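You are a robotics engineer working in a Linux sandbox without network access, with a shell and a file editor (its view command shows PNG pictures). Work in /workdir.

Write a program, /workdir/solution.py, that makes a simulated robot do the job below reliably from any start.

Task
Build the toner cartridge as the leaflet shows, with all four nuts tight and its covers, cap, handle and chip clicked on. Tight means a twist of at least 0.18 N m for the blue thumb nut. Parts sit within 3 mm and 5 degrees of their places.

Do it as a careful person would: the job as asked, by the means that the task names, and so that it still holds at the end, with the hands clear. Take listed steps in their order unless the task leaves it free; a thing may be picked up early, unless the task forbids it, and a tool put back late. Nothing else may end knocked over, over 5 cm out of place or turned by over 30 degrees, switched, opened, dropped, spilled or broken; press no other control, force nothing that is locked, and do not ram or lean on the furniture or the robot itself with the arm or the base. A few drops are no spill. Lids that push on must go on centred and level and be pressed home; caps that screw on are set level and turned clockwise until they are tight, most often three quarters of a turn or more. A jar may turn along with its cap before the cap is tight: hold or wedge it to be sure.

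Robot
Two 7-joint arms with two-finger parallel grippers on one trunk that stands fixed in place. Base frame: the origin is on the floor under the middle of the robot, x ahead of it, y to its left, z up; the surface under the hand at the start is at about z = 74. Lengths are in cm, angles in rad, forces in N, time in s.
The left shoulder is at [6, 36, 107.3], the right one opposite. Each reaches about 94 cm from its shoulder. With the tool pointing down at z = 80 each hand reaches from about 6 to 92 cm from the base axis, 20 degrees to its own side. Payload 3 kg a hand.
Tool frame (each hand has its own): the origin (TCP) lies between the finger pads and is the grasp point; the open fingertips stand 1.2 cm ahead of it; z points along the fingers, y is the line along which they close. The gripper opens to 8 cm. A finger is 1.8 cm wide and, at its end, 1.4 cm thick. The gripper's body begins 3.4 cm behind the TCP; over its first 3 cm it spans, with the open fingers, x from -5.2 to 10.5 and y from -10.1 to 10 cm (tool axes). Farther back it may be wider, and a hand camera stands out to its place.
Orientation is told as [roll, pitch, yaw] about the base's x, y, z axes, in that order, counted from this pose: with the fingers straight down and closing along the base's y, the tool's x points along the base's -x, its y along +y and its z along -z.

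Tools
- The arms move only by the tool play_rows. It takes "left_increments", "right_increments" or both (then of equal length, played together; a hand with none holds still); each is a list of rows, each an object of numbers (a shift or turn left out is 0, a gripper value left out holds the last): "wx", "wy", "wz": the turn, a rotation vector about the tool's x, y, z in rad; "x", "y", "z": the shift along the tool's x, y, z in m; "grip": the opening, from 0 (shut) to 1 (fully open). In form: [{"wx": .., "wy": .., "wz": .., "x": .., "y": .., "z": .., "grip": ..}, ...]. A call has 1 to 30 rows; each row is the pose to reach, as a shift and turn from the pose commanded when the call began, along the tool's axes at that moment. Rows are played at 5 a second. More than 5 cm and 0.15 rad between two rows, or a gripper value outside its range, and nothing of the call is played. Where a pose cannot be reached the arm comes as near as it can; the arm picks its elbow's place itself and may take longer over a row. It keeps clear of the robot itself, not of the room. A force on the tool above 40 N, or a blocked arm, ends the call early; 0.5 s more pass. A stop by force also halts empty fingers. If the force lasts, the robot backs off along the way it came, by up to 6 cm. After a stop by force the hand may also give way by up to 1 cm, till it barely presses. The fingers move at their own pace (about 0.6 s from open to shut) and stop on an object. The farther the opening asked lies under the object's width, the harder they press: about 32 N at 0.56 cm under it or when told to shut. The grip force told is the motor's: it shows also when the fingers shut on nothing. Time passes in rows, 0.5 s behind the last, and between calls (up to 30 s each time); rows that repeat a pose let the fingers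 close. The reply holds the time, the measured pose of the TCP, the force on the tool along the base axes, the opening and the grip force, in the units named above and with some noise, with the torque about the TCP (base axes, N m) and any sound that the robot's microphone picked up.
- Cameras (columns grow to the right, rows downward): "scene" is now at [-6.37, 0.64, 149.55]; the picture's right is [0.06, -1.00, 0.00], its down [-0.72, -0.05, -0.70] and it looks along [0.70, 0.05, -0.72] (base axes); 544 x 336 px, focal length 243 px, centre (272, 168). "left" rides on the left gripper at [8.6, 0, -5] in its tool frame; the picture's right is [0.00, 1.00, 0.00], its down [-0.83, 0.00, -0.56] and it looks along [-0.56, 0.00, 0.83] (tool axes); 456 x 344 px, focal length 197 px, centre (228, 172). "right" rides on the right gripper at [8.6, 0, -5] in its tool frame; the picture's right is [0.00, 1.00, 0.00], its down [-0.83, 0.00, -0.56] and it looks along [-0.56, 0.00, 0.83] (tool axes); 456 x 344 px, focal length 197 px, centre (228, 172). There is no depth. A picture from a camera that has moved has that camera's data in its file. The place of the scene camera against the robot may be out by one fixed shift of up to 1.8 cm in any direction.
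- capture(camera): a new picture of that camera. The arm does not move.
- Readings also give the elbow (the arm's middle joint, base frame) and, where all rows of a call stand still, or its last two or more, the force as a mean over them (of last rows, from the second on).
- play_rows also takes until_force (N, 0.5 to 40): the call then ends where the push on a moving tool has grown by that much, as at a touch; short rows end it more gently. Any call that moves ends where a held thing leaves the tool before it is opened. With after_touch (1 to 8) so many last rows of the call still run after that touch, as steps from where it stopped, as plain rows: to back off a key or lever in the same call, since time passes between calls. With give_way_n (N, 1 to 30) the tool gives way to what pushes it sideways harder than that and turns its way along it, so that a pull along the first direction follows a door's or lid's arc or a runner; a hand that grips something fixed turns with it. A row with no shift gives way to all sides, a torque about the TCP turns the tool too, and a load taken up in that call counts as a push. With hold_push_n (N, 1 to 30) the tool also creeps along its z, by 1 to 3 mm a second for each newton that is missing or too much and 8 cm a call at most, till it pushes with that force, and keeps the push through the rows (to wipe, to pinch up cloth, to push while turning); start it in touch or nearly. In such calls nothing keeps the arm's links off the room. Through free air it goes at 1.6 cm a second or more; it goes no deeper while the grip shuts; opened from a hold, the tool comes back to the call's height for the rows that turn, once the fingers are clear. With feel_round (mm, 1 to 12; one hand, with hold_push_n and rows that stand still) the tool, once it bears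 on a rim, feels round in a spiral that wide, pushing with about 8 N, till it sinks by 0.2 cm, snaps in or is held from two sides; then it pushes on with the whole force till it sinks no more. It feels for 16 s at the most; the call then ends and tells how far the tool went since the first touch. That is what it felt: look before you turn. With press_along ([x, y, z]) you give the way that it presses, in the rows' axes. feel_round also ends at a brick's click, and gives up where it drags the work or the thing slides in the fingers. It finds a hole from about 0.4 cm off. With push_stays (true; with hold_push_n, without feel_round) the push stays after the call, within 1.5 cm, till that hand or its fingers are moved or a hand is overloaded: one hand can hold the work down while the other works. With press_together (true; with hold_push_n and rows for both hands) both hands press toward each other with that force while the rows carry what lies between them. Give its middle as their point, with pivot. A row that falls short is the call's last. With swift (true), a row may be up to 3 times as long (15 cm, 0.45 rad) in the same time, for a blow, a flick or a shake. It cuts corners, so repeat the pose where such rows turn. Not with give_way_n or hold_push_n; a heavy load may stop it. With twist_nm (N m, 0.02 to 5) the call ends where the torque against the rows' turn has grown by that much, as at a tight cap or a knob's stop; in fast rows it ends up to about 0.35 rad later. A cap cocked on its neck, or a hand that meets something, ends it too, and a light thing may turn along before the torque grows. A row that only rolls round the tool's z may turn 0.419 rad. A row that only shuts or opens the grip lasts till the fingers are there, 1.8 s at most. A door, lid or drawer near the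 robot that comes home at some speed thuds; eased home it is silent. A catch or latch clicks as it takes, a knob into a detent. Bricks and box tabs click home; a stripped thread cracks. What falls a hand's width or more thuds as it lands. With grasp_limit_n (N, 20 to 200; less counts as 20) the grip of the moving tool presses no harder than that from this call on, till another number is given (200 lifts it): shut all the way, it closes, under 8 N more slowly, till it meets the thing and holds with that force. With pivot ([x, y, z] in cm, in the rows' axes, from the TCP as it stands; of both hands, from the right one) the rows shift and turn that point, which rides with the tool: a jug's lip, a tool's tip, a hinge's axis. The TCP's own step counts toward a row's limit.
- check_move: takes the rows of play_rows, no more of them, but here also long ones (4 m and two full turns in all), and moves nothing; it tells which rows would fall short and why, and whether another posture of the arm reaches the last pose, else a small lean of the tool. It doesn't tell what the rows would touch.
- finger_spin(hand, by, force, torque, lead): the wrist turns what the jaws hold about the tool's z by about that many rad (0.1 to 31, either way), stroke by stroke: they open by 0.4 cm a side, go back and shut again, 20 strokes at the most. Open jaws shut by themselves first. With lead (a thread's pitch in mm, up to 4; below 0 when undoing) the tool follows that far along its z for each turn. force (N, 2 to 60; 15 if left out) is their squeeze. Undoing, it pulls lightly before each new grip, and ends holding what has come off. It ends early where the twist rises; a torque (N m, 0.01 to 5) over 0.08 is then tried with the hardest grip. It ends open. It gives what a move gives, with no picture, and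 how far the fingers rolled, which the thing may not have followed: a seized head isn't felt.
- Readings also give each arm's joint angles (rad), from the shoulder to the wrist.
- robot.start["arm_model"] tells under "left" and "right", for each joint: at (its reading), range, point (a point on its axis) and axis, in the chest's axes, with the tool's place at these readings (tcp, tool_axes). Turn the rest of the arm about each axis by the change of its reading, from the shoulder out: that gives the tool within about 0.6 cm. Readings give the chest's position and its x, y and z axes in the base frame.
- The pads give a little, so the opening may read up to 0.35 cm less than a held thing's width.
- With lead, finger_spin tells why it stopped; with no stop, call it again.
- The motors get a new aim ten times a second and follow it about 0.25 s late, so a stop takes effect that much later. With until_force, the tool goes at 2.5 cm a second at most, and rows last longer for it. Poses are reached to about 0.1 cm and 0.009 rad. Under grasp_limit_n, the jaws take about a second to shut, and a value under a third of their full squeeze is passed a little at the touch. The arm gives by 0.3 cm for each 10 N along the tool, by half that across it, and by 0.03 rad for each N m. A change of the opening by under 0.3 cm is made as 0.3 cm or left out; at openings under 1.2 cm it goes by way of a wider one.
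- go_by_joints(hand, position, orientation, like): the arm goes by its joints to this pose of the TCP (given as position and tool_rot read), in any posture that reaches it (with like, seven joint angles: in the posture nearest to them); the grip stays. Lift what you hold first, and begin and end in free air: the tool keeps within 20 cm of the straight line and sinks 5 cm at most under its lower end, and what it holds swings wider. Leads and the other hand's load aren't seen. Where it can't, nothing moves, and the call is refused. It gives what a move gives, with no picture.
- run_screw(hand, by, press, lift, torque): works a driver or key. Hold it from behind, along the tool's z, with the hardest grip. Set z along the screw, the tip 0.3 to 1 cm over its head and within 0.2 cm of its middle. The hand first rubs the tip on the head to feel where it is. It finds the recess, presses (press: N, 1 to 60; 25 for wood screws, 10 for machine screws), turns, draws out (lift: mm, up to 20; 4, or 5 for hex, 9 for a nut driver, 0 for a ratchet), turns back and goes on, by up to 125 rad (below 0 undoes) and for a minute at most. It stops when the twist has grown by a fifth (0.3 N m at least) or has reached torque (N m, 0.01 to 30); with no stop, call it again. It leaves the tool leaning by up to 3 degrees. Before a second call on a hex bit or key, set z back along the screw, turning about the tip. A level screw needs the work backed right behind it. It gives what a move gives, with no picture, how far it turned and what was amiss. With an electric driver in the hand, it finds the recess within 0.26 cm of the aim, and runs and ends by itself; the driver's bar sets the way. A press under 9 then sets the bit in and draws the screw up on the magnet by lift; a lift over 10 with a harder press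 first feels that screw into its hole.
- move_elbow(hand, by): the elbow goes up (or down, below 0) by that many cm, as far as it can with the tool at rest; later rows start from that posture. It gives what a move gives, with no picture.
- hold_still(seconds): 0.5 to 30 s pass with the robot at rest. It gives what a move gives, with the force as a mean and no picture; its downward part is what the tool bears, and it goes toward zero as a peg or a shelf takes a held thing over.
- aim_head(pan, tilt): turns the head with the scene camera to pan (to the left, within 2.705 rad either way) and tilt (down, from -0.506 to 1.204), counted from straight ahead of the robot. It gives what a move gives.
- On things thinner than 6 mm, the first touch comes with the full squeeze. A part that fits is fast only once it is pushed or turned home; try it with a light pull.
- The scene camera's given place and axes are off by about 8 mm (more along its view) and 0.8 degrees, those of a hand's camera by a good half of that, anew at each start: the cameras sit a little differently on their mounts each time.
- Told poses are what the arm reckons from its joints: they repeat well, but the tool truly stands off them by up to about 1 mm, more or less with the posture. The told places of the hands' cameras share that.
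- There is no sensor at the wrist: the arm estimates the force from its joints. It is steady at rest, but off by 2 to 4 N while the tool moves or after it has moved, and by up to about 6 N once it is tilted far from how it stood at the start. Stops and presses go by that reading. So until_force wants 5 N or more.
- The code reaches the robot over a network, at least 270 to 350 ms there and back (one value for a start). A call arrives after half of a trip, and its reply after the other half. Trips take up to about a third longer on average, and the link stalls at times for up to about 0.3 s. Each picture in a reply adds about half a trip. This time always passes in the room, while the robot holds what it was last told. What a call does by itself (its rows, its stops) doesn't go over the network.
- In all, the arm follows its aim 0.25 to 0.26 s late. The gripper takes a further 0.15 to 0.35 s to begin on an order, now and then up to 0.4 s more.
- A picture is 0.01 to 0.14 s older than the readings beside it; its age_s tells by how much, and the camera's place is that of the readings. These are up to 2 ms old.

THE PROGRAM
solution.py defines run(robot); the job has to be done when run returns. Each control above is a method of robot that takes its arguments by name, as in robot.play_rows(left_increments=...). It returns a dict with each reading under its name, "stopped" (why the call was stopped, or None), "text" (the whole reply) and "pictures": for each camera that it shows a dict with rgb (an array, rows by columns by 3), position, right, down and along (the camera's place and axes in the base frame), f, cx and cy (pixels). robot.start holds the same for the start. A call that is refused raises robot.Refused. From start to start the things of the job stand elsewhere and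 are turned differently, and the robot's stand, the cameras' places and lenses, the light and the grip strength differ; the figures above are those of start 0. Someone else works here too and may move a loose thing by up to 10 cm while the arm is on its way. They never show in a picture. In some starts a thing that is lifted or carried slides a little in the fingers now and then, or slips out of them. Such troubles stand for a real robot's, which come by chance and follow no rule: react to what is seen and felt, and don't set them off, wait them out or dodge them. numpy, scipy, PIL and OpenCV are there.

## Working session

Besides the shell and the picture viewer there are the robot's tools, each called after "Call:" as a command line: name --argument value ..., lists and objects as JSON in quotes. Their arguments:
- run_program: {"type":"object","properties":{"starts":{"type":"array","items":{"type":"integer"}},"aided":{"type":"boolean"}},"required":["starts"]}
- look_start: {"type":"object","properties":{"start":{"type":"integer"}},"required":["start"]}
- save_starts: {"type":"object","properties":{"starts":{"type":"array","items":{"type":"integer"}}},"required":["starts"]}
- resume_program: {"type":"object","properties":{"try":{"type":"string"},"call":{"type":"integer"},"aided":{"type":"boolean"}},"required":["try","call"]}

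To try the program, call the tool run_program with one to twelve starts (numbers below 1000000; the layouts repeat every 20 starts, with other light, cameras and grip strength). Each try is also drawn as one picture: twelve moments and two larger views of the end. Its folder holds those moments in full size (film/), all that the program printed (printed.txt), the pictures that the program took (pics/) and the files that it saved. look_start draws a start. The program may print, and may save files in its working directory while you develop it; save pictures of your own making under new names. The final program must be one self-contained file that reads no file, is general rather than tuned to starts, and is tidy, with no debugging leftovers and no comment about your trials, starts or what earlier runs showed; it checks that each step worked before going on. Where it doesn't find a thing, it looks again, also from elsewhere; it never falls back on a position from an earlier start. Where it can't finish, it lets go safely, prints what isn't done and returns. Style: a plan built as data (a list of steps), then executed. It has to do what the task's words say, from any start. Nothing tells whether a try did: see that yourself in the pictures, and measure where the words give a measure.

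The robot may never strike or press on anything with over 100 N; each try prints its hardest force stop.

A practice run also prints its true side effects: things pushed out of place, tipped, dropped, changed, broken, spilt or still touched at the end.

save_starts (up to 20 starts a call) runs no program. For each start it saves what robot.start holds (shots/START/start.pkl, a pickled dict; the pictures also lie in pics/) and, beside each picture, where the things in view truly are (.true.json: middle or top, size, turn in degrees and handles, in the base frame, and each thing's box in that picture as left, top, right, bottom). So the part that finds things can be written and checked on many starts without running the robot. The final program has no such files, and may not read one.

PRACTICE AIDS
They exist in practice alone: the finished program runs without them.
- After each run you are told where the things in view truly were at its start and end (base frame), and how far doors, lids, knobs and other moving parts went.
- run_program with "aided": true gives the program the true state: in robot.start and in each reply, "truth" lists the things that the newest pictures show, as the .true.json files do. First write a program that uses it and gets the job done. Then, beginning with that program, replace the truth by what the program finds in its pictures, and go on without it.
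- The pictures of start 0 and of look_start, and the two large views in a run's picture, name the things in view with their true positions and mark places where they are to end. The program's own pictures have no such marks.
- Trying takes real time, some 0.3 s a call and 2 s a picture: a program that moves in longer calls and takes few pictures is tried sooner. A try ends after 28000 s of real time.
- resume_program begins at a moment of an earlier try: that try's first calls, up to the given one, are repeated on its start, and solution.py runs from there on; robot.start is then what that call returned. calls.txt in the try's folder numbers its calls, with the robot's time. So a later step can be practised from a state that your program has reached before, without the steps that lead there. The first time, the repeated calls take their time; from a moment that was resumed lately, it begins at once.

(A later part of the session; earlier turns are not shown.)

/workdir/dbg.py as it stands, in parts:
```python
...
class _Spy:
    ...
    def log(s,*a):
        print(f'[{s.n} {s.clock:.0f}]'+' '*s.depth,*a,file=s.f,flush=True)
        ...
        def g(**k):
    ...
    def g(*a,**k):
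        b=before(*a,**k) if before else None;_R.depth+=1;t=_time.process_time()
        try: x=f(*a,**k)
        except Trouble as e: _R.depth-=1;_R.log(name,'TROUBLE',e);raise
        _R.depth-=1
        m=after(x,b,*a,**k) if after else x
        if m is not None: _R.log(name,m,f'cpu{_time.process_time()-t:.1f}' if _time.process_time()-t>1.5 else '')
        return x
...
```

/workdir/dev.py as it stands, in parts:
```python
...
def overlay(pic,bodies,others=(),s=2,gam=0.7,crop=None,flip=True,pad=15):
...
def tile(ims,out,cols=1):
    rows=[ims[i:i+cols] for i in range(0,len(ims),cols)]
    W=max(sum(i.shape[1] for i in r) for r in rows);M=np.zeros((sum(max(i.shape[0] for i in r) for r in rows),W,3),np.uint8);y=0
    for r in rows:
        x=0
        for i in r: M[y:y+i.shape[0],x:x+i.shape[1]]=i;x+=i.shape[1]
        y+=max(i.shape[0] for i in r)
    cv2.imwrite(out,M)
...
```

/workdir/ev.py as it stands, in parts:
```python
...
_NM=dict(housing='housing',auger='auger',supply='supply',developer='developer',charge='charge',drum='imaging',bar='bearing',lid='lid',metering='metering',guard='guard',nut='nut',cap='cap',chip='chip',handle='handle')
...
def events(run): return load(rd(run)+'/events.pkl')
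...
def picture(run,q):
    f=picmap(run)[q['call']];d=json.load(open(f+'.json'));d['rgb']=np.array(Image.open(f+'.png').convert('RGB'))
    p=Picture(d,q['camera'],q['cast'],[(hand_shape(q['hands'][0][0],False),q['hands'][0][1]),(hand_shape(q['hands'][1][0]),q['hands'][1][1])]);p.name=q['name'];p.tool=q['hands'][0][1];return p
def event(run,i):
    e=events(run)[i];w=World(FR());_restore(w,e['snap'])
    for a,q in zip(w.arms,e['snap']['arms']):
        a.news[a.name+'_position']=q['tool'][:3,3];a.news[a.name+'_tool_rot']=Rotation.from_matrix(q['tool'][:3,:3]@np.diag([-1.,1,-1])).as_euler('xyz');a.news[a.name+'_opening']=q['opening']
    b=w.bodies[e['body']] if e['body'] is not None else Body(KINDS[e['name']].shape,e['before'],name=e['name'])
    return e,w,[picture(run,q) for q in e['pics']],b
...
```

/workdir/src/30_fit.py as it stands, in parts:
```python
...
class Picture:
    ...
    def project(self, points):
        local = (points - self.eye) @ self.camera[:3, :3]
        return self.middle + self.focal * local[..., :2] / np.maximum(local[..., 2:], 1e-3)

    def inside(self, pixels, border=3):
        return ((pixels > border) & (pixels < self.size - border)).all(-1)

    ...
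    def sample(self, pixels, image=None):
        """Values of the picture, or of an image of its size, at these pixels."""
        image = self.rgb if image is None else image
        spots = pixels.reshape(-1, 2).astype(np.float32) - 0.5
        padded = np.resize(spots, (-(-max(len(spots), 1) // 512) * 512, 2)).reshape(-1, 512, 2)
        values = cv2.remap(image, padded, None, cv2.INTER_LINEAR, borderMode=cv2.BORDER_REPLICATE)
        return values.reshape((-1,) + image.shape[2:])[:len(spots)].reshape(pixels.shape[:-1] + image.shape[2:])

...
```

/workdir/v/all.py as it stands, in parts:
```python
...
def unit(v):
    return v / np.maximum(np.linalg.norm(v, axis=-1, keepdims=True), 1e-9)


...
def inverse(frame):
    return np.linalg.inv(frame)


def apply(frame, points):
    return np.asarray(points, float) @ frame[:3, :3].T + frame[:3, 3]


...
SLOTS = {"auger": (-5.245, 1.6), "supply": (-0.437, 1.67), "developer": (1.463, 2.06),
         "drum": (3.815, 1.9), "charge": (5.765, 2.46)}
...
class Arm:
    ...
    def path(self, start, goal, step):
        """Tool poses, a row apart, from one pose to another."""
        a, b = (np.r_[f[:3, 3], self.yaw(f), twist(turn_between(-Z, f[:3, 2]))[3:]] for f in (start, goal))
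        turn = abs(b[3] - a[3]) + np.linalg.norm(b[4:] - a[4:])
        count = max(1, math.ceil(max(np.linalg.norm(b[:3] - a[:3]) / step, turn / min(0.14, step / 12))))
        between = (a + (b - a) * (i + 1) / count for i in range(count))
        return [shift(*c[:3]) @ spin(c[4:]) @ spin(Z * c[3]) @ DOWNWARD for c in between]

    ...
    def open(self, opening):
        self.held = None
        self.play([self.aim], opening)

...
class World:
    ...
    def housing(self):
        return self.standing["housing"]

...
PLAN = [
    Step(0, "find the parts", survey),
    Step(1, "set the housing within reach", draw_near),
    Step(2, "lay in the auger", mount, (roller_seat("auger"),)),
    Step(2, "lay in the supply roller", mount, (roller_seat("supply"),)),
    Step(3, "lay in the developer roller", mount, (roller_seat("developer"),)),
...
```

```bash
cd /workdir && sed -n 1,147p src/20_shapes.py | grep -n -A45 "^TABLE\|^def housing_shape" | sed -n 1,110p; cat src/30_fit.py | sed -n 100,215p
```

```text
5:TABLE, TABLE_EDGE, PLATE, RAIL, NOTCH, TIP = 74.0, 46.0, 0.58, 1.5, 2.6, 1.22
6-WALL, END_WALL = 3.6, 3.8
7-STUD_X, PIN_X, HOPPER_X, BAR_HOLES = -2.34, 7.05, -5.27, (-2.65, 6.74)
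8-SLOTS = {"auger": (-5.245, 1.6), "supply": (-0.437, 1.67), "developer": (1.463, 2.06),
9-         "drum": (3.815, 1.9), "charge": (5.765, 2.46)}
10-
11-
12:def housing_shape():
13-    """x points to the rear, y to the left; the origin is under the middle of the box."""
14-    shape = Shape().box((-7.84, 7.84), (-14, 14), (0.06, 0.3), edges=None).loop((-7.84, 7.84), (-14, 14), 0.06)
15-    for xs in ((-7.84, -7.27), (-3.23, -1.49), (6.88, 7.84)):
16-        shape.box(xs, (-12.6, 12.6), (0, WALL - 0.03), edges="top")
17-    cuts = [-7.84] + [x + side for x, _ in SLOTS.values() for side in (-0.345, 0.345)] + [7.84]
18-    for side in (-1, 1):
19-        ys = (side * 12.6, side * 14)
20-        for front, rear in zip(cuts[::2], cuts[1::2]):
21-            shape.box((front, rear), ys, (0, END_WALL - 0.2), edges=None)
22-            shape.box((front + 0.185 * (front > -7), rear - 0.185 * (rear < 7)), ys, (3.5, END_WALL), edges="top")
23-        for x in cuts:
24-            shape.line((x, ys[1], 0 if abs(x) > 7 else 2.4), (x, ys[1], END_WALL - 0.2))
25-        for x, bottom in SLOTS.values():
26-            shape.box((x - 0.345, x + 0.345), ys, (0, bottom), edges=None)
27-        shape.box((2.3, 2.9), (side * 12.15, side * 12.6), (0, WALL), edges=None)
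28-        for x, y, top, radius in ((STUD_X, 6.2, 5.45, 0.3), (STUD_X, 13.3, 5.9, 0.3),
29-                                  (PIN_X, 13.3, 4.65, 0.25), (7.3, 9, 4.0, 0.25)):
30-            shape.rod((x, side * y, 0), 2, (WALL, top), radius, (), False, "white" if top > 5 else None)
31-    shape.box((-9.43, -7.84), (7.85, 11.2), (0.06, 1.53)).box((-8.9, -8.56), (8.84, 10.22), (1.53, 2.3), edges=None)
32-    return shape.label(-7.84, (-8.8, 0.3), (0.75, 3.1), "white")
33-
34-
35-def roller_shape(paint, radius):
36-    """A roller along x with an axle at each end. All but the thin auger have collars."""
37-    length, collar = (11.85, 12.5) if radius > 0.5 else (11.35, 12.35)
38-    shape = Shape(paint).rod((0, 0, 0), 0, (-length, length), radius, (0, 1) if radius > 0.5 else ())
39-    for side in (-1, 1):
40-        shape.rod((0, 0, 0), 0, (side * length, side * collar), min(radius, 0.5), rims=(1,), paint="white")
41-        shape.rod((0, 0, 0), 0, (side * collar, side * 13.85), 0.3, rims=(1,), paint="white")
42-    return shape
43-
44-
45-def bar_shape():
46-    shape = Shape("white", 0.3).box((-7.55, 7.55), (-0.7, 0.7), (0, 0.79))
47-    for z in (0, 0.79):
48-        shape.ring((BAR_HOLES[0], 0, z), 2, 0.335).ring((BAR_HOLES[1], 0, z), 2, 0.29)
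49-    return shape
50-
51-
52-def lid_shape():
53-    shape = Shape("black", 0.4).box((-12.42, 12.42), (-2.57, 2.27), (0.4, 0.8), edges="top")
54-    shape.box((-12, 12), (-1.9, 1.9), (0, 0.4), edges=None).label((-11.42, -5.4), (-1.6, 1.43), 0.82, "white")
55-    for side in (-1, 1):
56-        shape.box((side * 2.8, side * 3.2), (-0.5, 0.5), (0.8, 1.6))
57-    return shape.rod((8.8, 0, 0), 2, (0.8, 1.63), 0.9, rims=(1,)).ring((8.8, 0, 1.63), 2, 0.63)
            seen = points @ turns + places
            flat_part = seen[..., :2] / np.maximum(seen[..., 2:], 1)
            pixels = np.clip(flat_part * self.focal + np.float32(self.middle), 0, self.size - 1).astype(int)
            return pixels[..., 1] * self.size[0] + pixels[..., 0], flat_part

        (skin, _), (edge, rays), (halo, _) = spots(sketch[..., :3]), spots(sketch[..., 4:7]), spots(sketch[..., 10:])
        ways = sketch[..., 7:10] @ turns
        dx, dy = np.moveaxis(unit(ways[..., :2] - rays * ways[..., 2:]), -1, 0)
        along_edge = np.maximum(maps[edge, -3] * (dy * dy - dx * dx) - maps[edge, -2] * 2 * dx * dy, -0.2)
        merit = ((maps[skin, sketch[..., 3].astype(int)] - 0.3) * maps[skin, -1]
                 + (0.1 - 0.6 * maps[halo, PAINTS.index(shape.paint)]) * maps[halo, -1]
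                 + (along_edge - 0.2) * maps[edge, -1])
        return merit.mean(1), maps[skin, -1].mean(1)

    def edges_of(self, shape, frame, others=()):
        """The edge points of a body that should show, their pixels and the normals there."""
        eye = apply(inverse(frame), self.eye)
        points, tangents = shape.edges(eye)
        keep = self.inside(self.project(apply(frame, points)))
        keep[keep] = ~shape.hides(eye, points[keep])
        keep[keep] = self.shows(apply(frame, points[keep]), others)
        return self.traced(apply(frame, points[keep]), tangents[keep] @ frame[:3, :3].T)

    def traced(self, points, tangents):
        """The edge points that are not seen end on, their pixels and the normals there."""
        across = np.linalg.norm(np.cross(unit(points - self.eye), tangents), axis=1) > 0.25
        points, tangents = points[across], tangents[across]
        pixels = self.project(points)
        return points, pixels, unit(self.project(points + 0.01 * tangents) - pixels)[:, ::-1] * [1, -1]

    def nearest_edges(self, pixels, normals, reach):
        """For each pixel, how far along its normal the likeliest edge lies, and its strength."""
        steps = np.arange(-reach - 1.0, reach + 1.01, 0.5)
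        spots = pixels[:, None] + normals[:, None] * steps[:, None]
        sideways = (normals[:, ::-1] * [1, -1])[:, None]
        profile = sum(self.sample(spots + sideways * side) for side in (-0.8, 0, 0.8)) / 3
        slope = np.linalg.norm(ndimage.gaussian_filter1d(profile, 1.0, axis=1, order=1), axis=2) * 2
        left, centre, right = slope[:, :-2], slope[:, 1:-1], slope[:, 2:]
        peak = (centre > left) & (centre >= right) & (centre > 0.2 * slope.max(1, keepdims=True))
        merit = peak * np.sqrt(centre) * np.exp(-(steps[1:-1] / reach) ** 2)
        rows, best = np.arange(len(pixels)), merit.argmax(1)
        a, b, c = left[rows, best], centre[rows, best], right[rows, best]
        offset = steps[1:-1][best] + 0.25 * (a - c) / np.minimum(a - 2 * b + c, -1e-6)
        found = merit[rows, best] > 0
        return np.where(found, offset, reach), b * found


@dataclass(eq=False)
class Body:
    """A shape at a pose. play: how far a fit may shift and turn it along its own axes."""
    shape: Shape
    frame: np.ndarray
    play: tuple = (1e-4,) * 6
    name: str = ""
    match: float = 0.0
    rating: float = 0.0

    @property
    def centre(self):
        return apply(self.frame, self.shape.middle)

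    @property
    def merit(self):
        return self.match + self.rating


def fit(pictures, bodies, others=(), reaches=(3, 2, 1.5, 1.5), camera_play=(1e-5,) * 6, marks=None):
    """Moves the bodies until their edges lie on those in the pictures.

    Sets each body's match, the share of its edges that lie on one in the picture; edges that fall
    together there count once. With some play the camera is corrected too, and that correction is
    returned; marks are edges fixed to its hand.
    """
    weights = 1 / np.concatenate([body.play for body in bodies] + [camera_play]) ** 2
    state = np.zeros(len(weights))
    frames, cameras = [body.frame for body in bodies], [picture.camera for picture in pictures]
    for reach in reaches:
        found = []
        for picture, i in itertools.product(pictures, range(-1 if marks else 0, len(bodies))):
            if i < 0:
                frame = picture.hands[0][1]
                edges = picture.traced(apply(frame, marks.lines[:, :3]), marks.lines[:, 3:] @ frame[:3, :3].T)
            else:
                frame, rest = bodies[i].frame, [(b.shape, b.frame) for b in bodies if b is not bodies[i]]
                edges = picture.edges_of(bodies[i].shape, frame, rest + list(others))
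            points, pixels, normals = edges
            error, strength = picture.nearest_edges(pixels, normals, reach)
            local = (points - picture.eye) @ picture.camera[:3, :3]
            pull = np.c_[normals, -(normals * local[:, :2]).sum(1) / local[:, 2]] * picture.focal / local[:, 2:]
            row = np.zeros((len(points), len(state)))
            row[:, -6:] = -np.c_[pull, np.cross(local, pull)]
            if i >= 0:
                pull = pull @ picture.camera[:3, :3].T @ frame[:3, :3]
                row[:, 6 * i:6 * i + 6] = np.c_[pull, np.cross(apply(inverse(frame), points), pull)]
            crowd = cKDTree(pixels).query_ball_point(pixels, 0.12 * picture.focal / local[:, 2], return_length=True)
            found.append((row, error, strength, 1 / np.maximum(crowd, 1), np.full(len(points), i)))
        rows, errors, strengths, shares, owners = map(np.concatenate, zip(*found))
        trust = strengths ** 2 / (strengths ** 2 + 8.0 ** 2)
        step = np.zeros(len(state))
        for scale in (0.6, 0.4, 0.3, 0.3):
            weight = trust / (1 + ((errors - rows @ step) / (scale * reach)) ** 2) ** 2
            normal = rows.T @ (rows * weight[:, None]) + np.diag(weights)
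            step = np.linalg.solve(normal, rows.T @ (weight * errors) - weights * state)
        state += step
        for i, body in enumerate(bodies):
            body.frame = frames[i] @ untwist(state[6 * i:6 * i + 6])
        for picture, camera in zip(pictures, cameras):
            picture.camera = camera @ untwist(state[-6:])
    on_edge = shares * (strengths > 4) * np.exp(-((errors - rows @ step) / 0.9) ** 2)
    for i, body in enumerate(bodies):
        body.match = float(on_edge[owners == i].sum() / max(shares[owners == i].sum(), 12))
    return untwist(state[-6:])
```

```bash
cd /workdir && ls runs | tr '\n' ' '; echo; grep -l ease_in runs/*/log.txt; cat dev.py | head -60
```

```text
002_start1 003_start0 004_start0 005_start0 005_start1 005_start2 005_start3 005_start4 005_start5 005_start6 005_start7 005_start8 005_start9 007_start203 008_start203 009_start203 010_start203 011_start203 012_start203 013_start203 014_start203 015_start203 016_start20 016_start21 016_start22 016_start24 016_start243 016_start25 016_start26 016_start27 016_start28 016_start29 017_start20 017_start22 017_start24 017_start243 018_start21 018_start24 018_start243 018_start26 019_start21 019_start243 019_start25 019_start27 019_start28 019_start29 020_start30 020_start31 020_start32 020_start33 020_start34 020_start35 020_start36 020_start37 020_start38 020_start39 021_start43 021_start46 021_start53 021_start57 022_start46 023_start46 024_start46 025_start46 026_start40 026_start41 026_start45 026_start51 027_start51 028_start48 028_start50 028_start52 028_start54 028_start58 028_start61 028_start71 028_start77 029_start50 030_start62 030_start64 030_start65 030_start66 030_start67 030_start73 030_start76 030_start79 031_start76 032_start60 032_start63 032_start69 032_start75 
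runs/027_start51/log.txt
runs/028_start52/log.txt
runs/028_start61/log.txt
runs/028_start71/log.txt
runs/030_start66/log.txt
runs/030_start79/log.txt
runs/032_start60/log.txt
runs/032_start69/log.txt
import glob,pickle,sys,os,time
def source(upto=99):
    return ''.join(open(f).read() for f in sorted(glob.glob('/workdir/src/[0-9]*.py')) if int(os.path.basename(f)[:2])<=upto)
exec(compile(source(),'/workdir/v/all.py','exec'));open('/workdir/v/all.py','w').write(source())
np.set_printoptions(precision=3,suppress=True,linewidth=170)
def load(f): return pickle.load(open(f,'rb'))
def overlay(pic,bodies,others=(),s=2,gam=0.7,crop=None,flip=True,pad=15):
    im=cv2.resize((255*(pic.rgb/255)**gam).astype(np.uint8)[:,:,::-1],None,fx=s,fy=s,interpolation=cv2.INTER_CUBIC);allp=[]
    for b in bodies:
        rest=[(c.shape,c.frame) for c in bodies if c is not b]+list(others)
        pts,px,n=pic.edges_of(b.shape,b.frame,rest);allp.append(px)
        e,st=pic.nearest_edges(px,n,1.5)
        for p,ee,ss in zip(px,e,st):
            cv2.circle(im,(int((p[0]*s-.5)*16),int((p[1]*s-.5)*16)),12 if s<3 else 18,(0,255,0) if abs(ee)<.7 and ss>4 else (0,0,255),-1,cv2.LINE_AA,4)
    if crop=='auto':
        a=np.concatenate(allp)
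        crop=(*np.maximum(a.min(0)-pad,0),*(a.max(0)+pad)) if len(a) else (0,0,50,50)
    if crop is not None: c=[int(x*s) for x in crop];im=im[c[1]:c[3],c[0]:c[2]]
    return np.ascontiguousarray(im[::-1,::-1] if flip else im)
def tile(ims,out,cols=1):
    rows=[ims[i:i+cols] for i in range(0,len(ims),cols)]
    W=max(sum(i.shape[1] for i in r) for r in rows);M=np.zeros((sum(max(i.shape[0] for i in r) for r in rows),W,3),np.uint8);y=0
    for r in rows:
        x=0
        for i in r: M[y:y+i.shape[0],x:x+i.shape[1]]=i;x+=i.shape[1]
        y+=max(i.shape[0] for i in r)
    cv2.imwrite(out,M)
def toolpose(r,h): return pose(r[h+'_position'],Rotation.from_euler('xyz',r[h+'_tool_rot']).as_matrix()@np.diag([-1.,1,-1]))
MOUNT0=pose((8.6,0,-5),np.array([[0,1,0],[-.8269,0,-.5624],[-.5624,0,.8269]]).T)
CAL=load('/workdir/cal203.pkl')
def P203(i,f=None):
    h='right' if i<32 else 'left';d=load(f or f'/workdir/runs/007_start203/w{i:02d}.pkl')
    p=Picture(d['pic'],h,untwist(CAL[h,6][:6]));p.tool=p.told@inverse(MOUNT0);p.cast=(-.02,.01,0) if i<32 else (-.04,.025,0);p.hands=[(hand_shape(8),p.tool)]
    return p
def fit_dims(build,P,items,free=None,reaches=(3,2,1.5,1.5),prior=0.3):
    """items: list of (pictures, Body, others[, build args]); alternates joint GN on dims + body poses"""
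    keys=free or list(P);P=dict(P);P0=dict(P)
    for reach in reaches:
        A=[];E=[];S=[]
        for k,it in enumerate(items):
            pics,body,others=it[:3];arg=it[3:] 
            sh=build(P,*arg);body.shape=sh
            alt=[build({**P,q:P[q]+1e-5},*arg) for q in keys]
            for pic in pics:
                eye=apply(inverse(body.frame),pic.eye);base=sh.edges(eye)[0]
                pts,px,n=pic.edges_of(sh,body.frame,others)
                if not len(pts): continue
                from scipy.spatial import cKDTree
                idx=cKDTree(apply(body.frame,base)).query(pts)[1]
                e,st=pic.nearest_edges(px,n,reach)
                J=np.zeros((len(pts),len(keys)+6*len(items)))
                for j,a in enumerate(alt):
                    q=a.edges(eye)[0]
                    if len(q)==len(base): J[:,j]=((pic.project(apply(body.frame,q[idx]))-px)*n).sum(1)/1e-5
                for j in range(6):
                    J[:,len(keys)+6*k+j]=((pic.project(apply(body.frame@untwist(np.eye(6)[j]*1e-5),base[idx]))-px)*n).sum(1)/1e-5
                A.append(J);E.append(e);S.append(st)
        A,E,S=map(np.concatenate,(A,E,S));tr=S**2/(S**2+64)
        w=np.r_[np.full(len(keys),1/prior**2),np.concatenate([1/np.array(it[1].play)**2 for it in items])]
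        x=np.zeros(len(w));cur=np.zeros(len(w));cur[:len(keys)]=[P[q]-P0[q] for q in keys]
```

```bash
cd /workdir && export OMP_NUM_THREADS=1 OPENBLAS_NUM_THREADS=1 && cat > v/r1.py <<'E'
import sys;sys.path.insert(0,'/workdir')
from ev import *
SEAT={s.arguments[0].name:s.arguments[0] for s in PLAN if s.skill is mount and s.arguments[0].name in SLOTS}
ZT=dict(auger=75.9,supply=76.0,developer=76.4,drum=76.2,charge=76.8)
out=[]
for run in sorted(glob.glob('runs/0[23]*')):
    if not os.path.exists(run+'/events.pkl'): continue
    E=events(run);holds=[]
    for e in E:
        if e['name'] not in SLOTS or 'after' not in e: continue
        H=dict(e['snap']['standing'])['housing'];seat=SEAT[e['name']];g=H@seat.frame
        tr=[q for q in e['truth'] if _NM[e['name']] in q['name']];th=[q for q in e['truth'] if 'housing' in q['name']]
        rel=apply(inverse(g),e['after'][:3,3])
        if abs(rel[1])>1.5: holds=[];continue
        ax=g[:3,0]
        trel=(np.array(tr[0]['centre'])-th[0]['centre'])@ax if tr and th else np.nan
        if e['kind']=='hold': holds.append((e['i'],round(rel[0],2),round(trel,2),round(rel[2],1)))
        elif e['kind']=='refind':
            dz=tr[0]['centre'][2]-ZT[e['name']] if tr else np.nan
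            out.append((run,e['i'],e['name'],dz,trel))
            if abs(dz)>0.15 or rel[2]>0.4: print(run[5:],e['i'],e['name'],'true dz %.1f ax %.2f'%(dz,trel),'est',rel.round(2),'pitch %.3f'%e['after'][2,0],' '.join('#%d %.2f/%.2f@%.1f'%h for h in holds))
            holds=[]
pickle.dump(out,open('v/r1.pkl','wb'));print(len(out))
for n in SLOTS: print(n,sum(o[2]==n for o in out),np.round(np.nanpercentile([o[4] for o in out if o[2]==n and abs(o[3])<.15],[0,5,50,95,100]),2))
E
python3 v/r1.py
```

```text
Traceback (most recent call last):
  File "/workdir/v/r1.py", line 12, in <module>
    tr=[q for q in e['truth'] if _NM[e['name']] in q['name']];th=[q for q in e['truth'] if 'housing' in q['name']]
                                 ^^^
NameError: name '_NM' is not defined
```

```bash
cd /workdir && export OMP_NUM_THREADS=1 OPENBLAS_NUM_THREADS=1 && sed -i 's/^from ev import \*/from ev import *\nfrom ev import _NM/' v/r1.py && python3 v/r1.py
```

```text
026_start40 2 auger true dz 0.7 ax -43.77 est [-43.82  -1.26   0.62] pitch -0.000 
026_start40 19 auger true dz 1.2 ax -1.58 est [-7.76  0.02  2.27] pitch 0.123 #3 -0.04/0.12@5.3 #6 0.02/0.12@2.8 #8 1.67/0.11@2.0 #11 0.05/-1.49@5.3 #14 -0.05/-1.58@2.7 #16 0.04/-1.48@2.2
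026_start40 28 auger true dz 1.7 ax 6.13 est [6.31 0.   1.73] pitch -0.158 #20 0.01/6.22@5.2 #23 -0.06/6.24@2.8 #25 -0.02/6.24@2.3
026_start40 30 auger true dz 1.7 ax 6.13 est [6.04 0.07 1.59] pitch -0.179 
026_start41 3 auger true dz 0.7 ax -44.01 est [-43.88  -0.91   0.68] pitch 0.001 
026_start51 37 charge true dz 0.6 ax 0.11 est [ 0.14 -0.01  0.75] pitch 0.042 #31 0.07/0.21@4.3 #33 -0.01/0.12@1.8 #35 -0.02/0.11@1.4
026_start51 39 charge true dz 0.6 ax 0.11 est [ 0.16 -0.01  0.69] pitch 0.040 
026_start51 54 drum true dz 0.9 ax 0.16 est [ 0.25 -0.02  1.01] pitch 0.050 #48 -0.02/-0.04@4.9 #50 0.01/0.15@2.4 #52 0.03/0.06@2.0
026_start51 56 drum true dz 0.9 ax 0.16 est [ 0.21 -0.02  0.97] pitch 0.053 
027_start51 1 drum true dz 0.9 ax 0.16 est [ 0.2  -0.03  0.98] pitch 0.058 
028_start48 3 auger true dz 0.7 ax -40.18 est [-40.3   -0.     0.56] pitch -0.000 
028_start50 2 auger true dz 0.7 ax -43.40 est [-43.43  -0.86   0.76] pitch -0.000 
028_start52 10 auger true dz 1.0 ax 0.32 est [ 0.48 -0.    1.01] pitch 0.069 #4 -0.08/0.23@5.2 #6 -0.02/0.33@2.7 #8 0.02/0.43@2.2
028_start52 12 auger true dz 1.0 ax 0.35 est [0.42 0.01 0.98] pitch 0.072 
028_start54 3 auger true dz 0.7 ax -42.67 est [-42.68  -0.14   0.88] pitch 0.000 
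028_start61 3 auger true dz 0.7 ax -43.94 est [-43.99  -0.73   0.78] pitch 0.003 
028_start61 11 auger true dz 1.3 ax -2.22 est [-1.17 -0.02  0.83] pitch 0.176 #5 -0.01/-2.23@5.0 #7 -0.01/-2.34@2.7 #9 0.01/-2.24@2.3
028_start61 28 auger true dz 1.0 ax -0.33 est [-0.22 -0.01  1.07] pitch -0.073 #12 -0.02/-1.12@5.2 #14 0.04/-0.92@2.8 #16 0.31/-1.02@2.6 #19 -1.25/-1.34@5.3 #21 -0.00/-0.03@5.2 #23 0.07/-0.13@2.7 #25 -0.21/-0.32@2.1
028_start71 10 auger true dz 1.0 ax 0.30 est [ 0.19 -0.01  1.08] pitch 0.070 #4 -0.10/0.09@5.0 #6 -0.09/0.30@2.8 #8 0.03/0.29@2.3
030_start66 10 auger true dz 1.0 ax 0.31 est [0.34 0.01 1.03] pitch 0.063 #4 0.01/0.12@5.2 #6 -0.06/0.32@2.8 #8 -0.20/0.34@2.5
030_start66 30 developer true dz 0.8 ax 0.25 est [ 0.53 -0.09  0.89] pitch -0.000 #23 0.02/0.05@4.9 #25 0.05/0.27@2.3 #27 0.18/0.28@2.0
030_start66 46 charge true dz 0.6 ax 0.32 est [ 0.26 -0.    0.54] pitch 0.031 #40 0.02/0.02@4.4 #42 0.02/0.24@1.9 #44 -0.02/0.26@1.5
030_start67 3 auger true dz 0.7 ax -43.89 est [-44.08  -1.36   0.73] pitch 0.000 
030_start76 3 auger true dz 0.7 ax -42.72 est [-42.83  -0.48   0.82] pitch 0.000 
030_start79 41 drum true dz 0.9 ax 0.16 est [0.08 0.01 0.93] pitch 0.075 #35 0.15/0.07@4.9 #37 -0.13/-0.03@2.4 #39 0.09/0.17@1.9
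032_start60 2 auger true dz 0.7 ax -43.78 est [-43.74  -1.15   0.81] pitch 0.001 
032_start60 17 supply true dz 1.0 ax 0.21 est [ 0.2  -0.03  1.01] pitch 0.071 #11 -0.26/-0.09@5.0 #13 0.01/0.21@2.6 #15 0.03/0.21@2.2
032_start60 37 charge true dz 0.6 ax 0.30 est [ 0.37 -0.01  0.65] pitch 0.032 #29 -0.01/0.01@4.4 #31 -0.17/0.09@1.9 #33 -0.12/0.20@1.9 #35 0.16/0.39@1.4
032_start63 2 auger true dz 0.7 ax -45.27 est [-45.34  -1.14   0.75] pitch 0.000 
032_start69 27 developer true dz 0.8 ax 0.32 est [ 0.57 -0.2   1.32] pitch -0.000 #19 -0.09/-0.07@4.7 #21 -0.29/0.02@2.3 #23 0.05/0.31@2.3 #25 0.29/0.31@1.8
032_start69 35 developer true dz 0.8 ax -0.26 est [-0.47 -0.01  0.6 ] pitch 0.000 #28 0.07/-0.37@4.8 #30 -0.04/-0.26@2.3 #32 0.04/-0.26@2.0
032_start69 37 developer true dz 0.8 ax -0.26 est [-0.55  0.19  0.49] pitch -0.000 
032_start75 2 auger true dz 0.7 ax -40.54 est [-40.46   0.2    0.82] pitch -0.000 
150
auger 45 [-0.2  -0.15 -0.    0.14  0.14]
supply 25 [-0.1  -0.09  0.01  0.11  0.11]
developer 27 [-0.11 -0.1   0.02  0.1   0.14]
drum 26 [-0.11 -0.08 -0.    0.05  0.07]
charge 27 [-0.11 -0.1   0.03  0.12  0.13]
```

```bash
cd /workdir && export OMP_NUM_THREADS=1 OPENBLAS_NUM_THREADS=1 && cat > v/r2.py <<'E'
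import sys;sys.path.insert(0,'/workdir')
from ev import *
ims=[]
for a in sys.argv[1:]:
    run,i=a.split(':');i=int(i)
    e,w,ps,b=event(run,i);b.frame=e['after']
    n=events(run)[i+1]
    if n['kind']=='track': w.housing.frame=n['after']
    ims.append(overlay(ps[0],[b,w.housing],[],s=2.4,crop=(100,0,380,130)))
tile(ims,'v/e.png',2)
E
python3 v/r2.py 28_52:6 30_66:25 30_66:42 32_60:13 32_69:21 32_69:23 32_60:33 30_79:37
```

```text
(no output)
```

View /workdir/v/e.png

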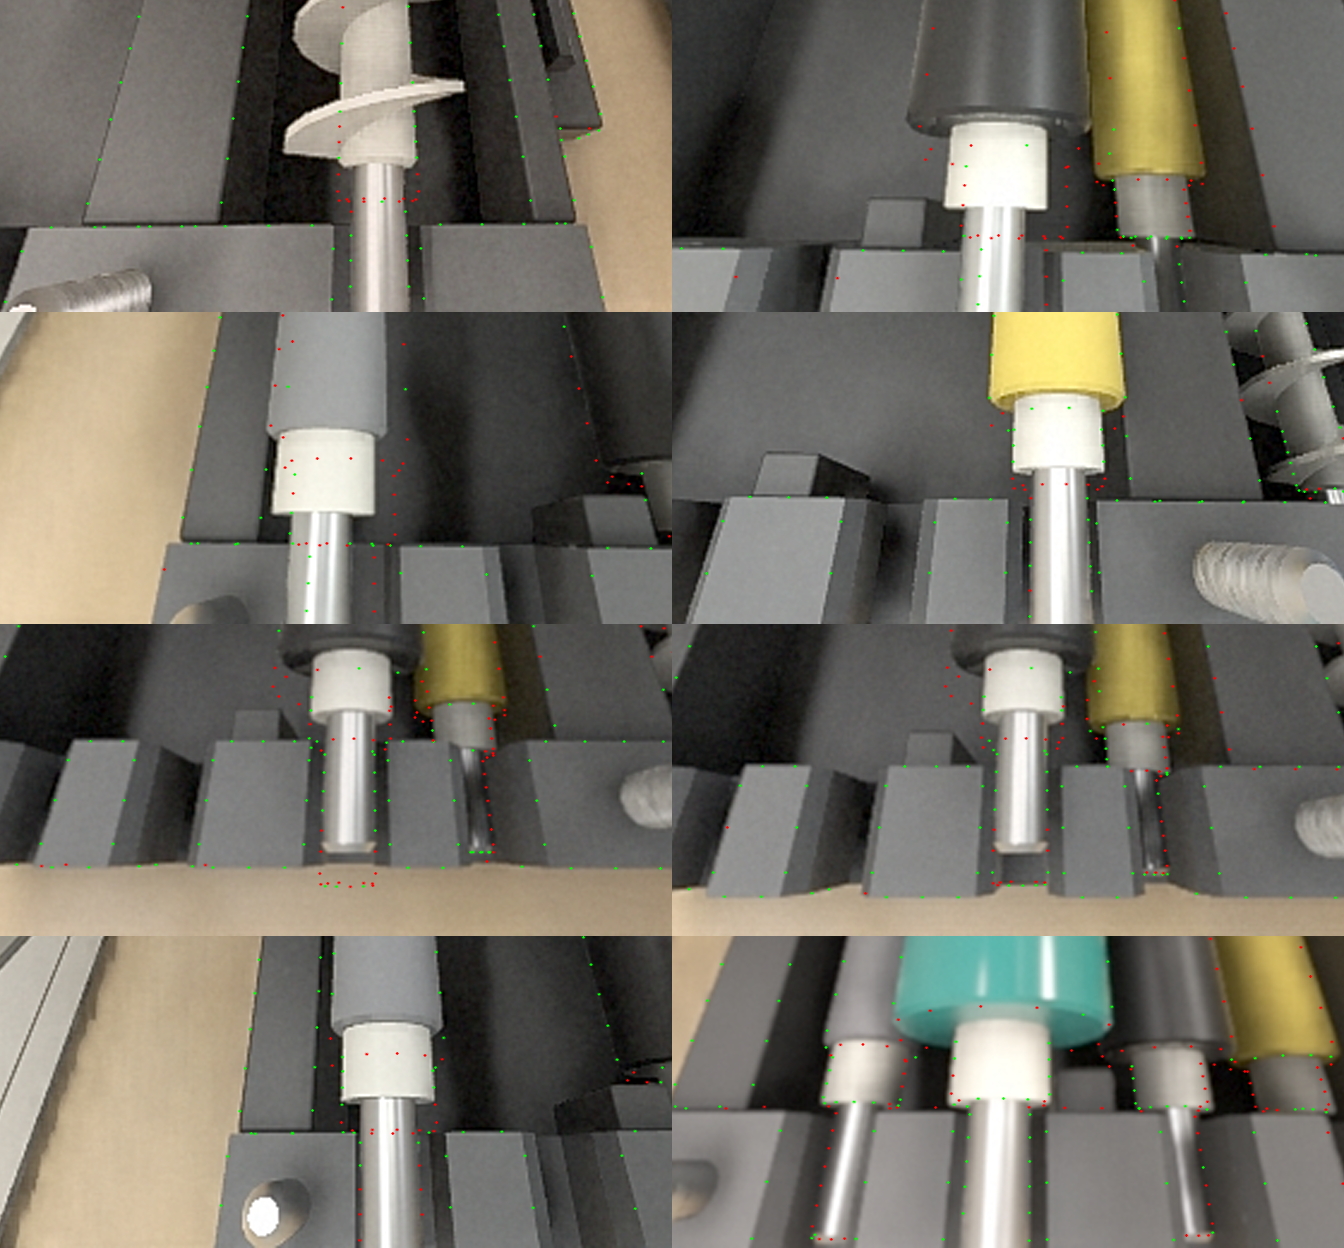

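```bash
cd /workdir && export OMP_NUM_THREADS=1 OPENBLAS_NUM_THREADS=1 && sed -n 1,99p src/30_fit.py && cat > v/r3.py <<'E'
import sys;sys.path.insert(0,'/workdir')
from ev import *
from ev import _NM
SEAT={s.arguments[0].name:s.arguments[0] for s in PLAN if s.skill is mount and s.arguments[0].name in SLOTS}
def collar_shift(picture, part):
    end = np.sign(apply(inverse(part.frame), picture.eye)[0])
    length = 12.35 if part.name=='auger' else 12.5
    ways = np.arange(-0.7, 0.7, 0.02)
    across = unit(np.cross(picture.eye-part.centre, part.frame[:3,0]))
    line = apply(part.frame, np.outer(end*(length+ways), X))
    strip = line[:,None] + np.outer(np.linspace(-0.55,0.55,12), across)
    px = picture.project(strip.reshape(-1,3))
    if not picture.inside(picture.project(line[[15,-15]])).all(): return None,0,0
    light = np.log(picture.sample(px)[:,0]+30).reshape(len(ways),-1).mean(1)
    fall = -ndimage.gaussian_filter1d(light, 2, order=1)
    k=fall.argmax()
    rest=fall[np.abs(ways-ways[k])>0.15].max()
    return end*ways[k], fall[k], rest
rows=[]
for run in sorted(glob.glob('runs/0[23]*')):
    if not os.path.exists(run+'/events.pkl') or int(run[5:8])<26: continue
    E=events(run)
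    for e in E:
        if e['name'] not in SLOTS or 'after' not in e or e['kind']!='hold': continue
        n=E[e['i']+1] if e['i']+1<len(E) else e
        if n['kind']!='track' : continue
        H=n['after'];seat=SEAT[e['name']];g=H@seat.frame
        tr=[q for q in e['truth'] if _NM[e['name']] in q['name']];th=[q for q in e['truth'] if 'housing' in q['name']]
        rel=apply(inverse(g),e['after'][:3,3])
        if abs(rel[1])>1.5 or not tr or not th: continue
        if run.endswith('69') and e['i']>52: continue
        trel=(np.array(tr[0]['centre'])-th[0]['centre'])@g[:3,0]
        try: _,w,ps,b=event(run,e['i'])
        except Exception as x: continue
        b.frame=e['after'];s,f,r=collar_shift(ps[0],b)
        rows.append((run[5:],e['i'],e['name'],rel[2]-seat.release,trel,rel[0],np.nan if s is None else rel[0]+s,f,r))
pickle.dump(rows,open('v/r3.pkl','wb'))
for low in (True,False):
  for n in SLOTS:
    R=[r for r in rows if r[2]==n and (r[3]<1.5)==low and abs(r[4])<0.8]
    a=np.array([[r[5]-r[4],r[6]-r[4],r[7],r[8]] for r in R])
    print(low,n,len(R),'old',np.percentile(a[:,0],[0,10,50,90,100]).round(2),'new',np.nanpercentile(a[:,1],[0,10,50,90,100]).round(2),'nan',np.isnan(a[:,1]).sum(),'fall',np.percentile(a[:,2],[0,10,50]).round(3),'rest',np.percentile(a[:,3],[50,100]).round(3))
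for r in rows:
    if not abs(r[6]-r[4])<0.14: print(r[:3],np.round(r[3:],3))
E
time python3 v/r3.py
```

```text
# ---------------------------------------------------------------- fitting shapes to pictures

def tints(rgb):
    """log red / green, log blue / green and log brightness of each pixel."""
    logs = np.log(cv2.GaussianBlur(np.asarray(rgb, np.float32), (0, 0), 0.7) + 8)
    return np.stack([logs[..., 0] - logs[..., 1], logs[..., 2] - logs[..., 1], logs.mean(-1)], -1)


def colour_cast(rgb):
    """How far a camera's colours are off, judged by the slate-blue plates beside the wooden table."""
    slate, wood = np.array([-0.06, 0.038, 4.77]), np.array([0.18, -0.28])
    values = tints(rgb).reshape(-1, 3)
    values = values[values[:, 2] > 4.2]
    counts = np.histogram2d(values[:, 0], values[:, 1], 160, [(-0.8, 0.8)] * 2)[0]
    casts = grid(*[np.arange(-0.22, 0.225, 0.01)] * 2)
    support = [ndimage.gaussian_filter(counts, blur)[tuple(((casts + tint + 0.8) * 100).astype(int).T)]
               for tint, blur in ((slate[:2], 1.5), (wood, 4))]
    plates = np.linalg.norm(values[:, :2] - slate[:2] - casts[np.argmax(support[0] * support[1])], axis=1) < 0.04
    return np.median(values[plates], axis=0) - slate if plates.any() else np.zeros(3)


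class Picture:
    """A picture, the pose of its camera (right, down, along), and the hands (shape, pose) in front of it."""

    def __init__(self, data, camera, cast, hands):
        self.camera, self.cast, self.hands = camera, cast, hands
        self.focal, self.middle = data["f"], np.array([data["cx"], data["cy"]])
        self.rgb = np.asarray(data["rgb"], np.float32)
        self.size = np.array(self.rgb.shape[1::-1])
        self.maps = {}

    @property
    def eye(self):
        return self.camera[:3, 3]

    def project(self, points):
        local = (points - self.eye) @ self.camera[:3, :3]
        return self.middle + self.focal * local[..., :2] / np.maximum(local[..., 2:], 1e-3)

    def inside(self, pixels, border=3):
        return ((pixels > border) & (pixels < self.size - border)).all(-1)

    def shows(self, points, others=()):
        """Which points are in the picture and not behind a hand or another body."""
        shown = self.inside(self.project(points))
        for shape, frame in self.hands + list(others):
            back = inverse(frame)
            shown[shown] = ~shape.hides(apply(back, self.eye), apply(back, points[shown]), 0.08)
        return shown

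    def sample(self, pixels, image=None):
        """Values of the picture, or of an image of its size, at these pixels."""
        image = self.rgb if image is None else image
        spots = pixels.reshape(-1, 2).astype(np.float32) - 0.5
        padded = np.resize(spots, (-(-max(len(spots), 1) // 512) * 512, 2)).reshape(-1, 512, 2)
        values = cv2.remap(image, padded, None, cv2.INTER_LINEAR, borderMode=cv2.BORDER_REPLICATE)
        return values.reshape((-1,) + image.shape[2:])[:len(spots)].reshape(pixels.shape[:-1] + image.shape[2:])

    def evidence(self, blur):
        """For each pixel, spread by blur: how like each paint it is, the doubled angle of the edge
        there (two values), and whether it is free of the hands."""
        if not self.maps:
            tint = tints(self.rgb) - np.float32(self.cast)
            maps = []
            for a, b, stray, darkest, lightest in PALETTE.values():
                way, off = np.float32(b) - np.float32(a), tint[..., :2] - np.float32(a)
                off -= np.clip(off @ way / (way @ way), 0, 1)[..., None] * way
                shade = np.maximum(np.maximum(darkest - tint[..., 2], tint[..., 2] - lightest), 0)
                maps.append(1 / (1 + ((off ** 2).sum(-1) / (1.5 * stray) ** 2 + (shade / 0.15) ** 2) ** 2))
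            smooth = cv2.GaussianBlur(np.sqrt(self.rgb + 10), (0, 0), 0.8)
            gx, gy = (cv2.Sobel(smooth, cv2.CV_32F, *order) / 8 for order in ((1, 0), (0, 1)))
            xx, yy, xy = (gx * gx).sum(2), (gy * gy).sum(2), (gx * gy).sum(2)
            maps += [(xx - yy) / (xx + yy + 0.15), 2 * xy / (xx + yy + 0.15)]
            self.maps[0] = np.stack(maps, -1).astype(np.float32)
        if blur not in self.maps:
            free = np.zeros(self.rgb.shape[:2], np.float32)
            free[2:-2, 2:-2] = 1
            for shape, frame in self.hands:
                for box in shape.boxes:
                    corners = apply(frame, grid(*box.T))
                    if ((corners - self.eye) @ self.camera[:3, 2] > 1).all():
                        cv2.fillConvexPoly(free, cv2.convexHull(self.project(corners).astype(np.int32)), 0)
            spread = cv2.GaussianBlur(self.maps[0], (0, 0), blur)
            spread[..., -2:] *= math.hypot(1, blur / 1.5)
            self.maps[blur] = np.dstack([spread, free])
        return self.maps[blur]

    def rate(self, shape, frames, blur=0.7, skip=1):
        """How well the shape at each of the poses explains the picture, and how much of it is in view."""
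        maps = self.evidence(blur).reshape(-1, len(PAINTS) + 3)
        local = (inverse(self.camera) @ frames).astype(np.float32)
        turns, places = local[:, :3, :3].transpose(0, 2, 1), local[:, None, :3, 3]
        eyes = -(turns @ places.transpose(0, 2, 1))[..., 0] - shape.middle
        used, index = np.unique((eyes @ DIRECTIONS.T).argmax(1), return_inverse=True)
        sketch = np.array([shape.sketch(direction)[::skip] for direction in used])[index]

        def spots(points):
True auger 26 old [-0.35 -0.28 -0.06  0.11  0.23] new [-0.19 -0.12 -0.06  0.02  0.51] nan 0 fall [0.025 0.074 0.093] rest [0.011 0.044]
True supply 24 old [-0.23 -0.09 -0.02  0.04  0.08] new [-0.13 -0.1  -0.03  0.04  0.17] nan 0 fall [0.051 0.055 0.097] rest [0.016 0.051]
True developer 26 old [-0.29 -0.16 -0.04  0.05  0.27] new [-0.29 -0.08 -0.04  0.11  0.17] nan 1 fall [0.    0.052 0.098] rest [0.005 0.05 ]
True drum 26 old [-0.12 -0.09 -0.02  0.04  0.11] new [-0.16 -0.08 -0.03  0.04  0.16] nan 0 fall [0.052 0.057 0.091] rest [0.003 0.047]
True charge 26 old [-0.33 -0.19 -0.04  0.06  0.09] new [-0.16 -0.09 -0.02  0.1   0.64] nan 0 fall [0.03  0.058 0.093] rest [0.014 0.056]
False auger 21 old [-0.38 -0.3  -0.08  0.08  0.13] new [-0.15 -0.12 -0.06  0.02  0.4 ] nan 0 fall [0.021 0.074 0.09 ] rest [0.014 0.036]
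False supply 23 old [-0.2  -0.09 -0.02  0.05  0.06] new [-0.11 -0.09 -0.03  0.    0.06] nan 0 fall [0.044 0.054 0.087] rest [0.016 0.046]
False developer 20 old [-0.19 -0.1  -0.03  0.07  0.43] new [-0.09 -0.07 -0.03  0.03  0.41] nan 0 fall [0.03  0.052 0.09 ] rest [0.004 0.038]
False drum 20 old [-0.25 -0.12 -0.05  0.03  0.09] new [-0.16 -0.12 -0.05  0.01  0.03] nan 0 fall [0.056 0.065 0.077] rest [0.002 0.046]
False charge 22 old [-0.19 -0.15 -0.04  0.05  0.19] new [-0.42 -0.14 -0.05  0.11  0.17] nan 0 fall [0.023 0.051 0.079] rest [0.01  0.044]
('026_start40', 14, 'auger') [ 0.425 -1.577 -0.057 -0.097  0.006  0.005]
('026_start40', 23, 'auger') [ 0.563  6.235 -0.027 -0.587  0.016  0.005]
('026_start40', 34, 'auger') [ 0.508  0.13  -0.002 -0.062  0.075  0.009]
('026_start41', 40, 'drum') [ 0.578 -0.013  0.003  0.143  0.052  0.047]
('026_start51', 16, 'supply') [ 0.511 -0.093 -0.025  0.075  0.055  0.051]
('026_start51', 25, 'developer') [ 0.542 -0.026  0.006  0.146  0.054  0.05 ]
('026_start51', 31, 'charge') [2.932 0.215 0.063 0.383 0.05  0.04 ]
('026_start51', 33, 'charge') [ 0.471  0.115 -0.017  0.303  0.061  0.051]
('026_start51', 40, 'charge') [ 2.928 -0.075 -0.098 -0.498  0.023  0.015]
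('026_start51', 42, 'charge') [0.564 0.033 0.034 0.674 0.03  0.019]
('028_start48', 8, 'auger') [ 0.546  0.026  0.013 -0.127  0.102  0.023]
('028_start61', 5, 'auger') [ 2.726 -2.245 -0.029  0.431  0.033  0.012]
('028_start61', 7, 'auger') [ 0.45  -2.337 -0.045  0.415  0.034  0.01 ]
('028_start61', 12, 'auger') [ 2.927 -1.12  -0.074 -0.714  0.004  0.001]
('028_start61', 14, 'auger') [ 0.583 -0.92   0.064 -0.576  0.007  0.002]
('028_start61', 21, 'auger') [ 3.009 -0.034  0.083  0.363  0.021  0.016]
('028_start61', 23, 'auger') [ 0.49  -0.119  0.113  0.393  0.025  0.014]
('030_start65', 44, 'drum') [ 3.123  0.039 -0.077 -0.117  0.07   0.019]
('030_start66', 34, 'developer') [ 0.464 -0.008 -0.04     nan  0.     0.   ]
('030_start76', 4, 'auger') [ 3.143  0.048 -0.105 -0.105  0.115  0.02 ]
('030_start79', 27, 'charge') [2.945 0.217 0.065 0.065 0.078 0.01 ]
('032_start69', 28, 'developer') [ 3.    -0.358  0.076  0.056  0.03   0.015]
('032_start69', 30, 'developer') [ 0.532 -0.257  0.017 -0.543  0.029  0.027]
('032_start69', 41, 'charge') [ 0.576  0.11   0.012 -0.048  0.061  0.056]
('032_start69', 51, 'drum') [ 0.809  0.092 -0.008 -0.068  0.065  0.033]
real	0m7.219s
user	0m6.105s
sys	0m0.265s
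```

```bash
cd /workdir && export OMP_NUM_THREADS=1 OPENBLAS_NUM_THREADS=1 && python3 v/r2.py 26_51:33 26_51:16 26_41:40 32_69:41 26_51:42 28_61:23 32_69:30 30_66:34; sed -n 1,140p src/10_geometry.py | grep -n "def " ; grep -n -A32 "def rod" src/10_geometry.py; grep -n -A22 "def edges" src/10_geometry.py
```

```text
26:def unit(v):
30:def wrap(angle):
34:def pose(at=(0, 0, 0), turn=np.eye(3)):
42:def shift(x=0.0, y=0.0, z=0.0):
46:def spin(vector):
50:def flat(x, y, z, yaw=0.0):
54:def inverse(frame):
58:def apply(frame, points):
62:def apply_each(frames, points):
67:def twist(frame):
72:def untwist(six):
76:def heading(frame):
80:def turn_between(a, b):
85:def slant(frame):
90:def apart(a, b):
96:def alike(a, b, distance, angle):
101:def spaced(low, high, step):
106:def grid(*axes):
110:def some(count, total):
198:    def rod(self, centre, axis, span, radius, rims=(0, 1), outlined=True, paint=None):
199-        centre, along = np.array(centre, float), np.eye(3)[axis]
200-        self.rods.append((centre, axis, sorted(span), radius, outlined))
201-        hoops = [(station, radius) for station in spaced(*sorted(span), self.step)]
202-        for station, size in hoops + list(itertools.product(span, spaced(0, radius, self.step))):
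203-            self.coat(self.circle(centre + along * station, axis, size)[:, :3], paint)
204-        for end in rims:
205-            self.ring(centre + along * span[end], axis, radius)
206-        return self
207-
208-    def add(self, other, frame):
209-        """Joins another shape to this one; the frame turns it by quarter turns about z only."""
210-        turn = frame[:3, :3].round()
211-        self.boxes = np.r_[self.boxes, np.sort(apply(frame, other.boxes), axis=1)]
212-        for centre, axis, span, radius, outlined in other.rods:
213-            along = turn[:, axis]
214-            self.rods.append((apply(frame, centre), int(np.abs(along).argmax()),
215-                              sorted(np.multiply(span, along.sum())), radius, outlined))
216-        self.lines = np.r_[self.lines, np.c_[apply(frame, other.lines[:, :3]), other.lines[:, 3:] @ turn.T]]
217-        self.skin = np.r_[self.skin, np.c_[apply(frame, other.skin[:, :3]), other.skin[:, 3]]]
218-        return self
219-
220-    def edges(self, eye):
221-        """Edge points and their directions, with the outlines of the rods as seen from eye."""
222-        lines = [self.lines]
223-        for centre, axis, span, radius, outlined in self.rods:
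224-            along = np.eye(3)[axis]
225-            out = (eye - centre) * (1 - along)
226-            near = min(radius / max(np.linalg.norm(out), 1e-6), 1.0)
227-            stations = centre + np.outer(spaced(*span, min(self.step, max((span[1] - span[0]) / 7, 0.16))), along)
228-            for side in (-1, 1) if outlined else ():
229-                rim = near * unit(out) + side * math.sqrt(1 - near ** 2) * np.cross(along, unit(out))
230-                lines.append(np.c_[stations + radius * rim, np.tile(along, (len(stations), 1))])
220:    def edges(self, eye):
221-        """Edge points and their directions, with the outlines of the rods as seen from eye."""
222-        lines = [self.lines]
223-        for centre, axis, span, radius, outlined in self.rods:
224-            along = np.eye(3)[axis]
225-            out = (eye - centre) * (1 - along)
226-            near = min(radius / max(np.linalg.norm(out), 1e-6), 1.0)
227-            stations = centre + np.outer(spaced(*span, min(self.step, max((span[1] - span[0]) / 7, 0.16))), along)
228-            for side in (-1, 1) if outlined else ():
229-                rim = near * unit(out) + side * math.sqrt(1 - near ** 2) * np.cross(along, unit(out))
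230-                lines.append(np.c_[stations + radius * rim, np.tile(along, (len(stations), 1))])
231-        return np.hsplit(np.concatenate(lines), 2)
232-
233-    def hides(self, eye, points, grow=-0.03):
234-        """Which of the points lie behind this shape as seen from eye."""
235-        rays = points - eye
236-        rays = np.where(np.abs(rays) < 1e-9, 1e-9, rays)
237-        a = (self.boxes[:, 0] - grow - eye).T[..., None] / rays.T[:, None]
238-        b = (self.boxes[:, 1] + grow - eye).T[..., None] / rays.T[:, None]
239-        enter, leave = np.minimum(a, b).max(0), np.maximum(a, b).min(0)
240-        hidden = ((enter < leave) & (enter < 1) & (leave > 0)).any(0)
241-        for centre, axis, span, radius, _ in self.rods:
242-            across = 1 - np.eye(3)[axis]
```

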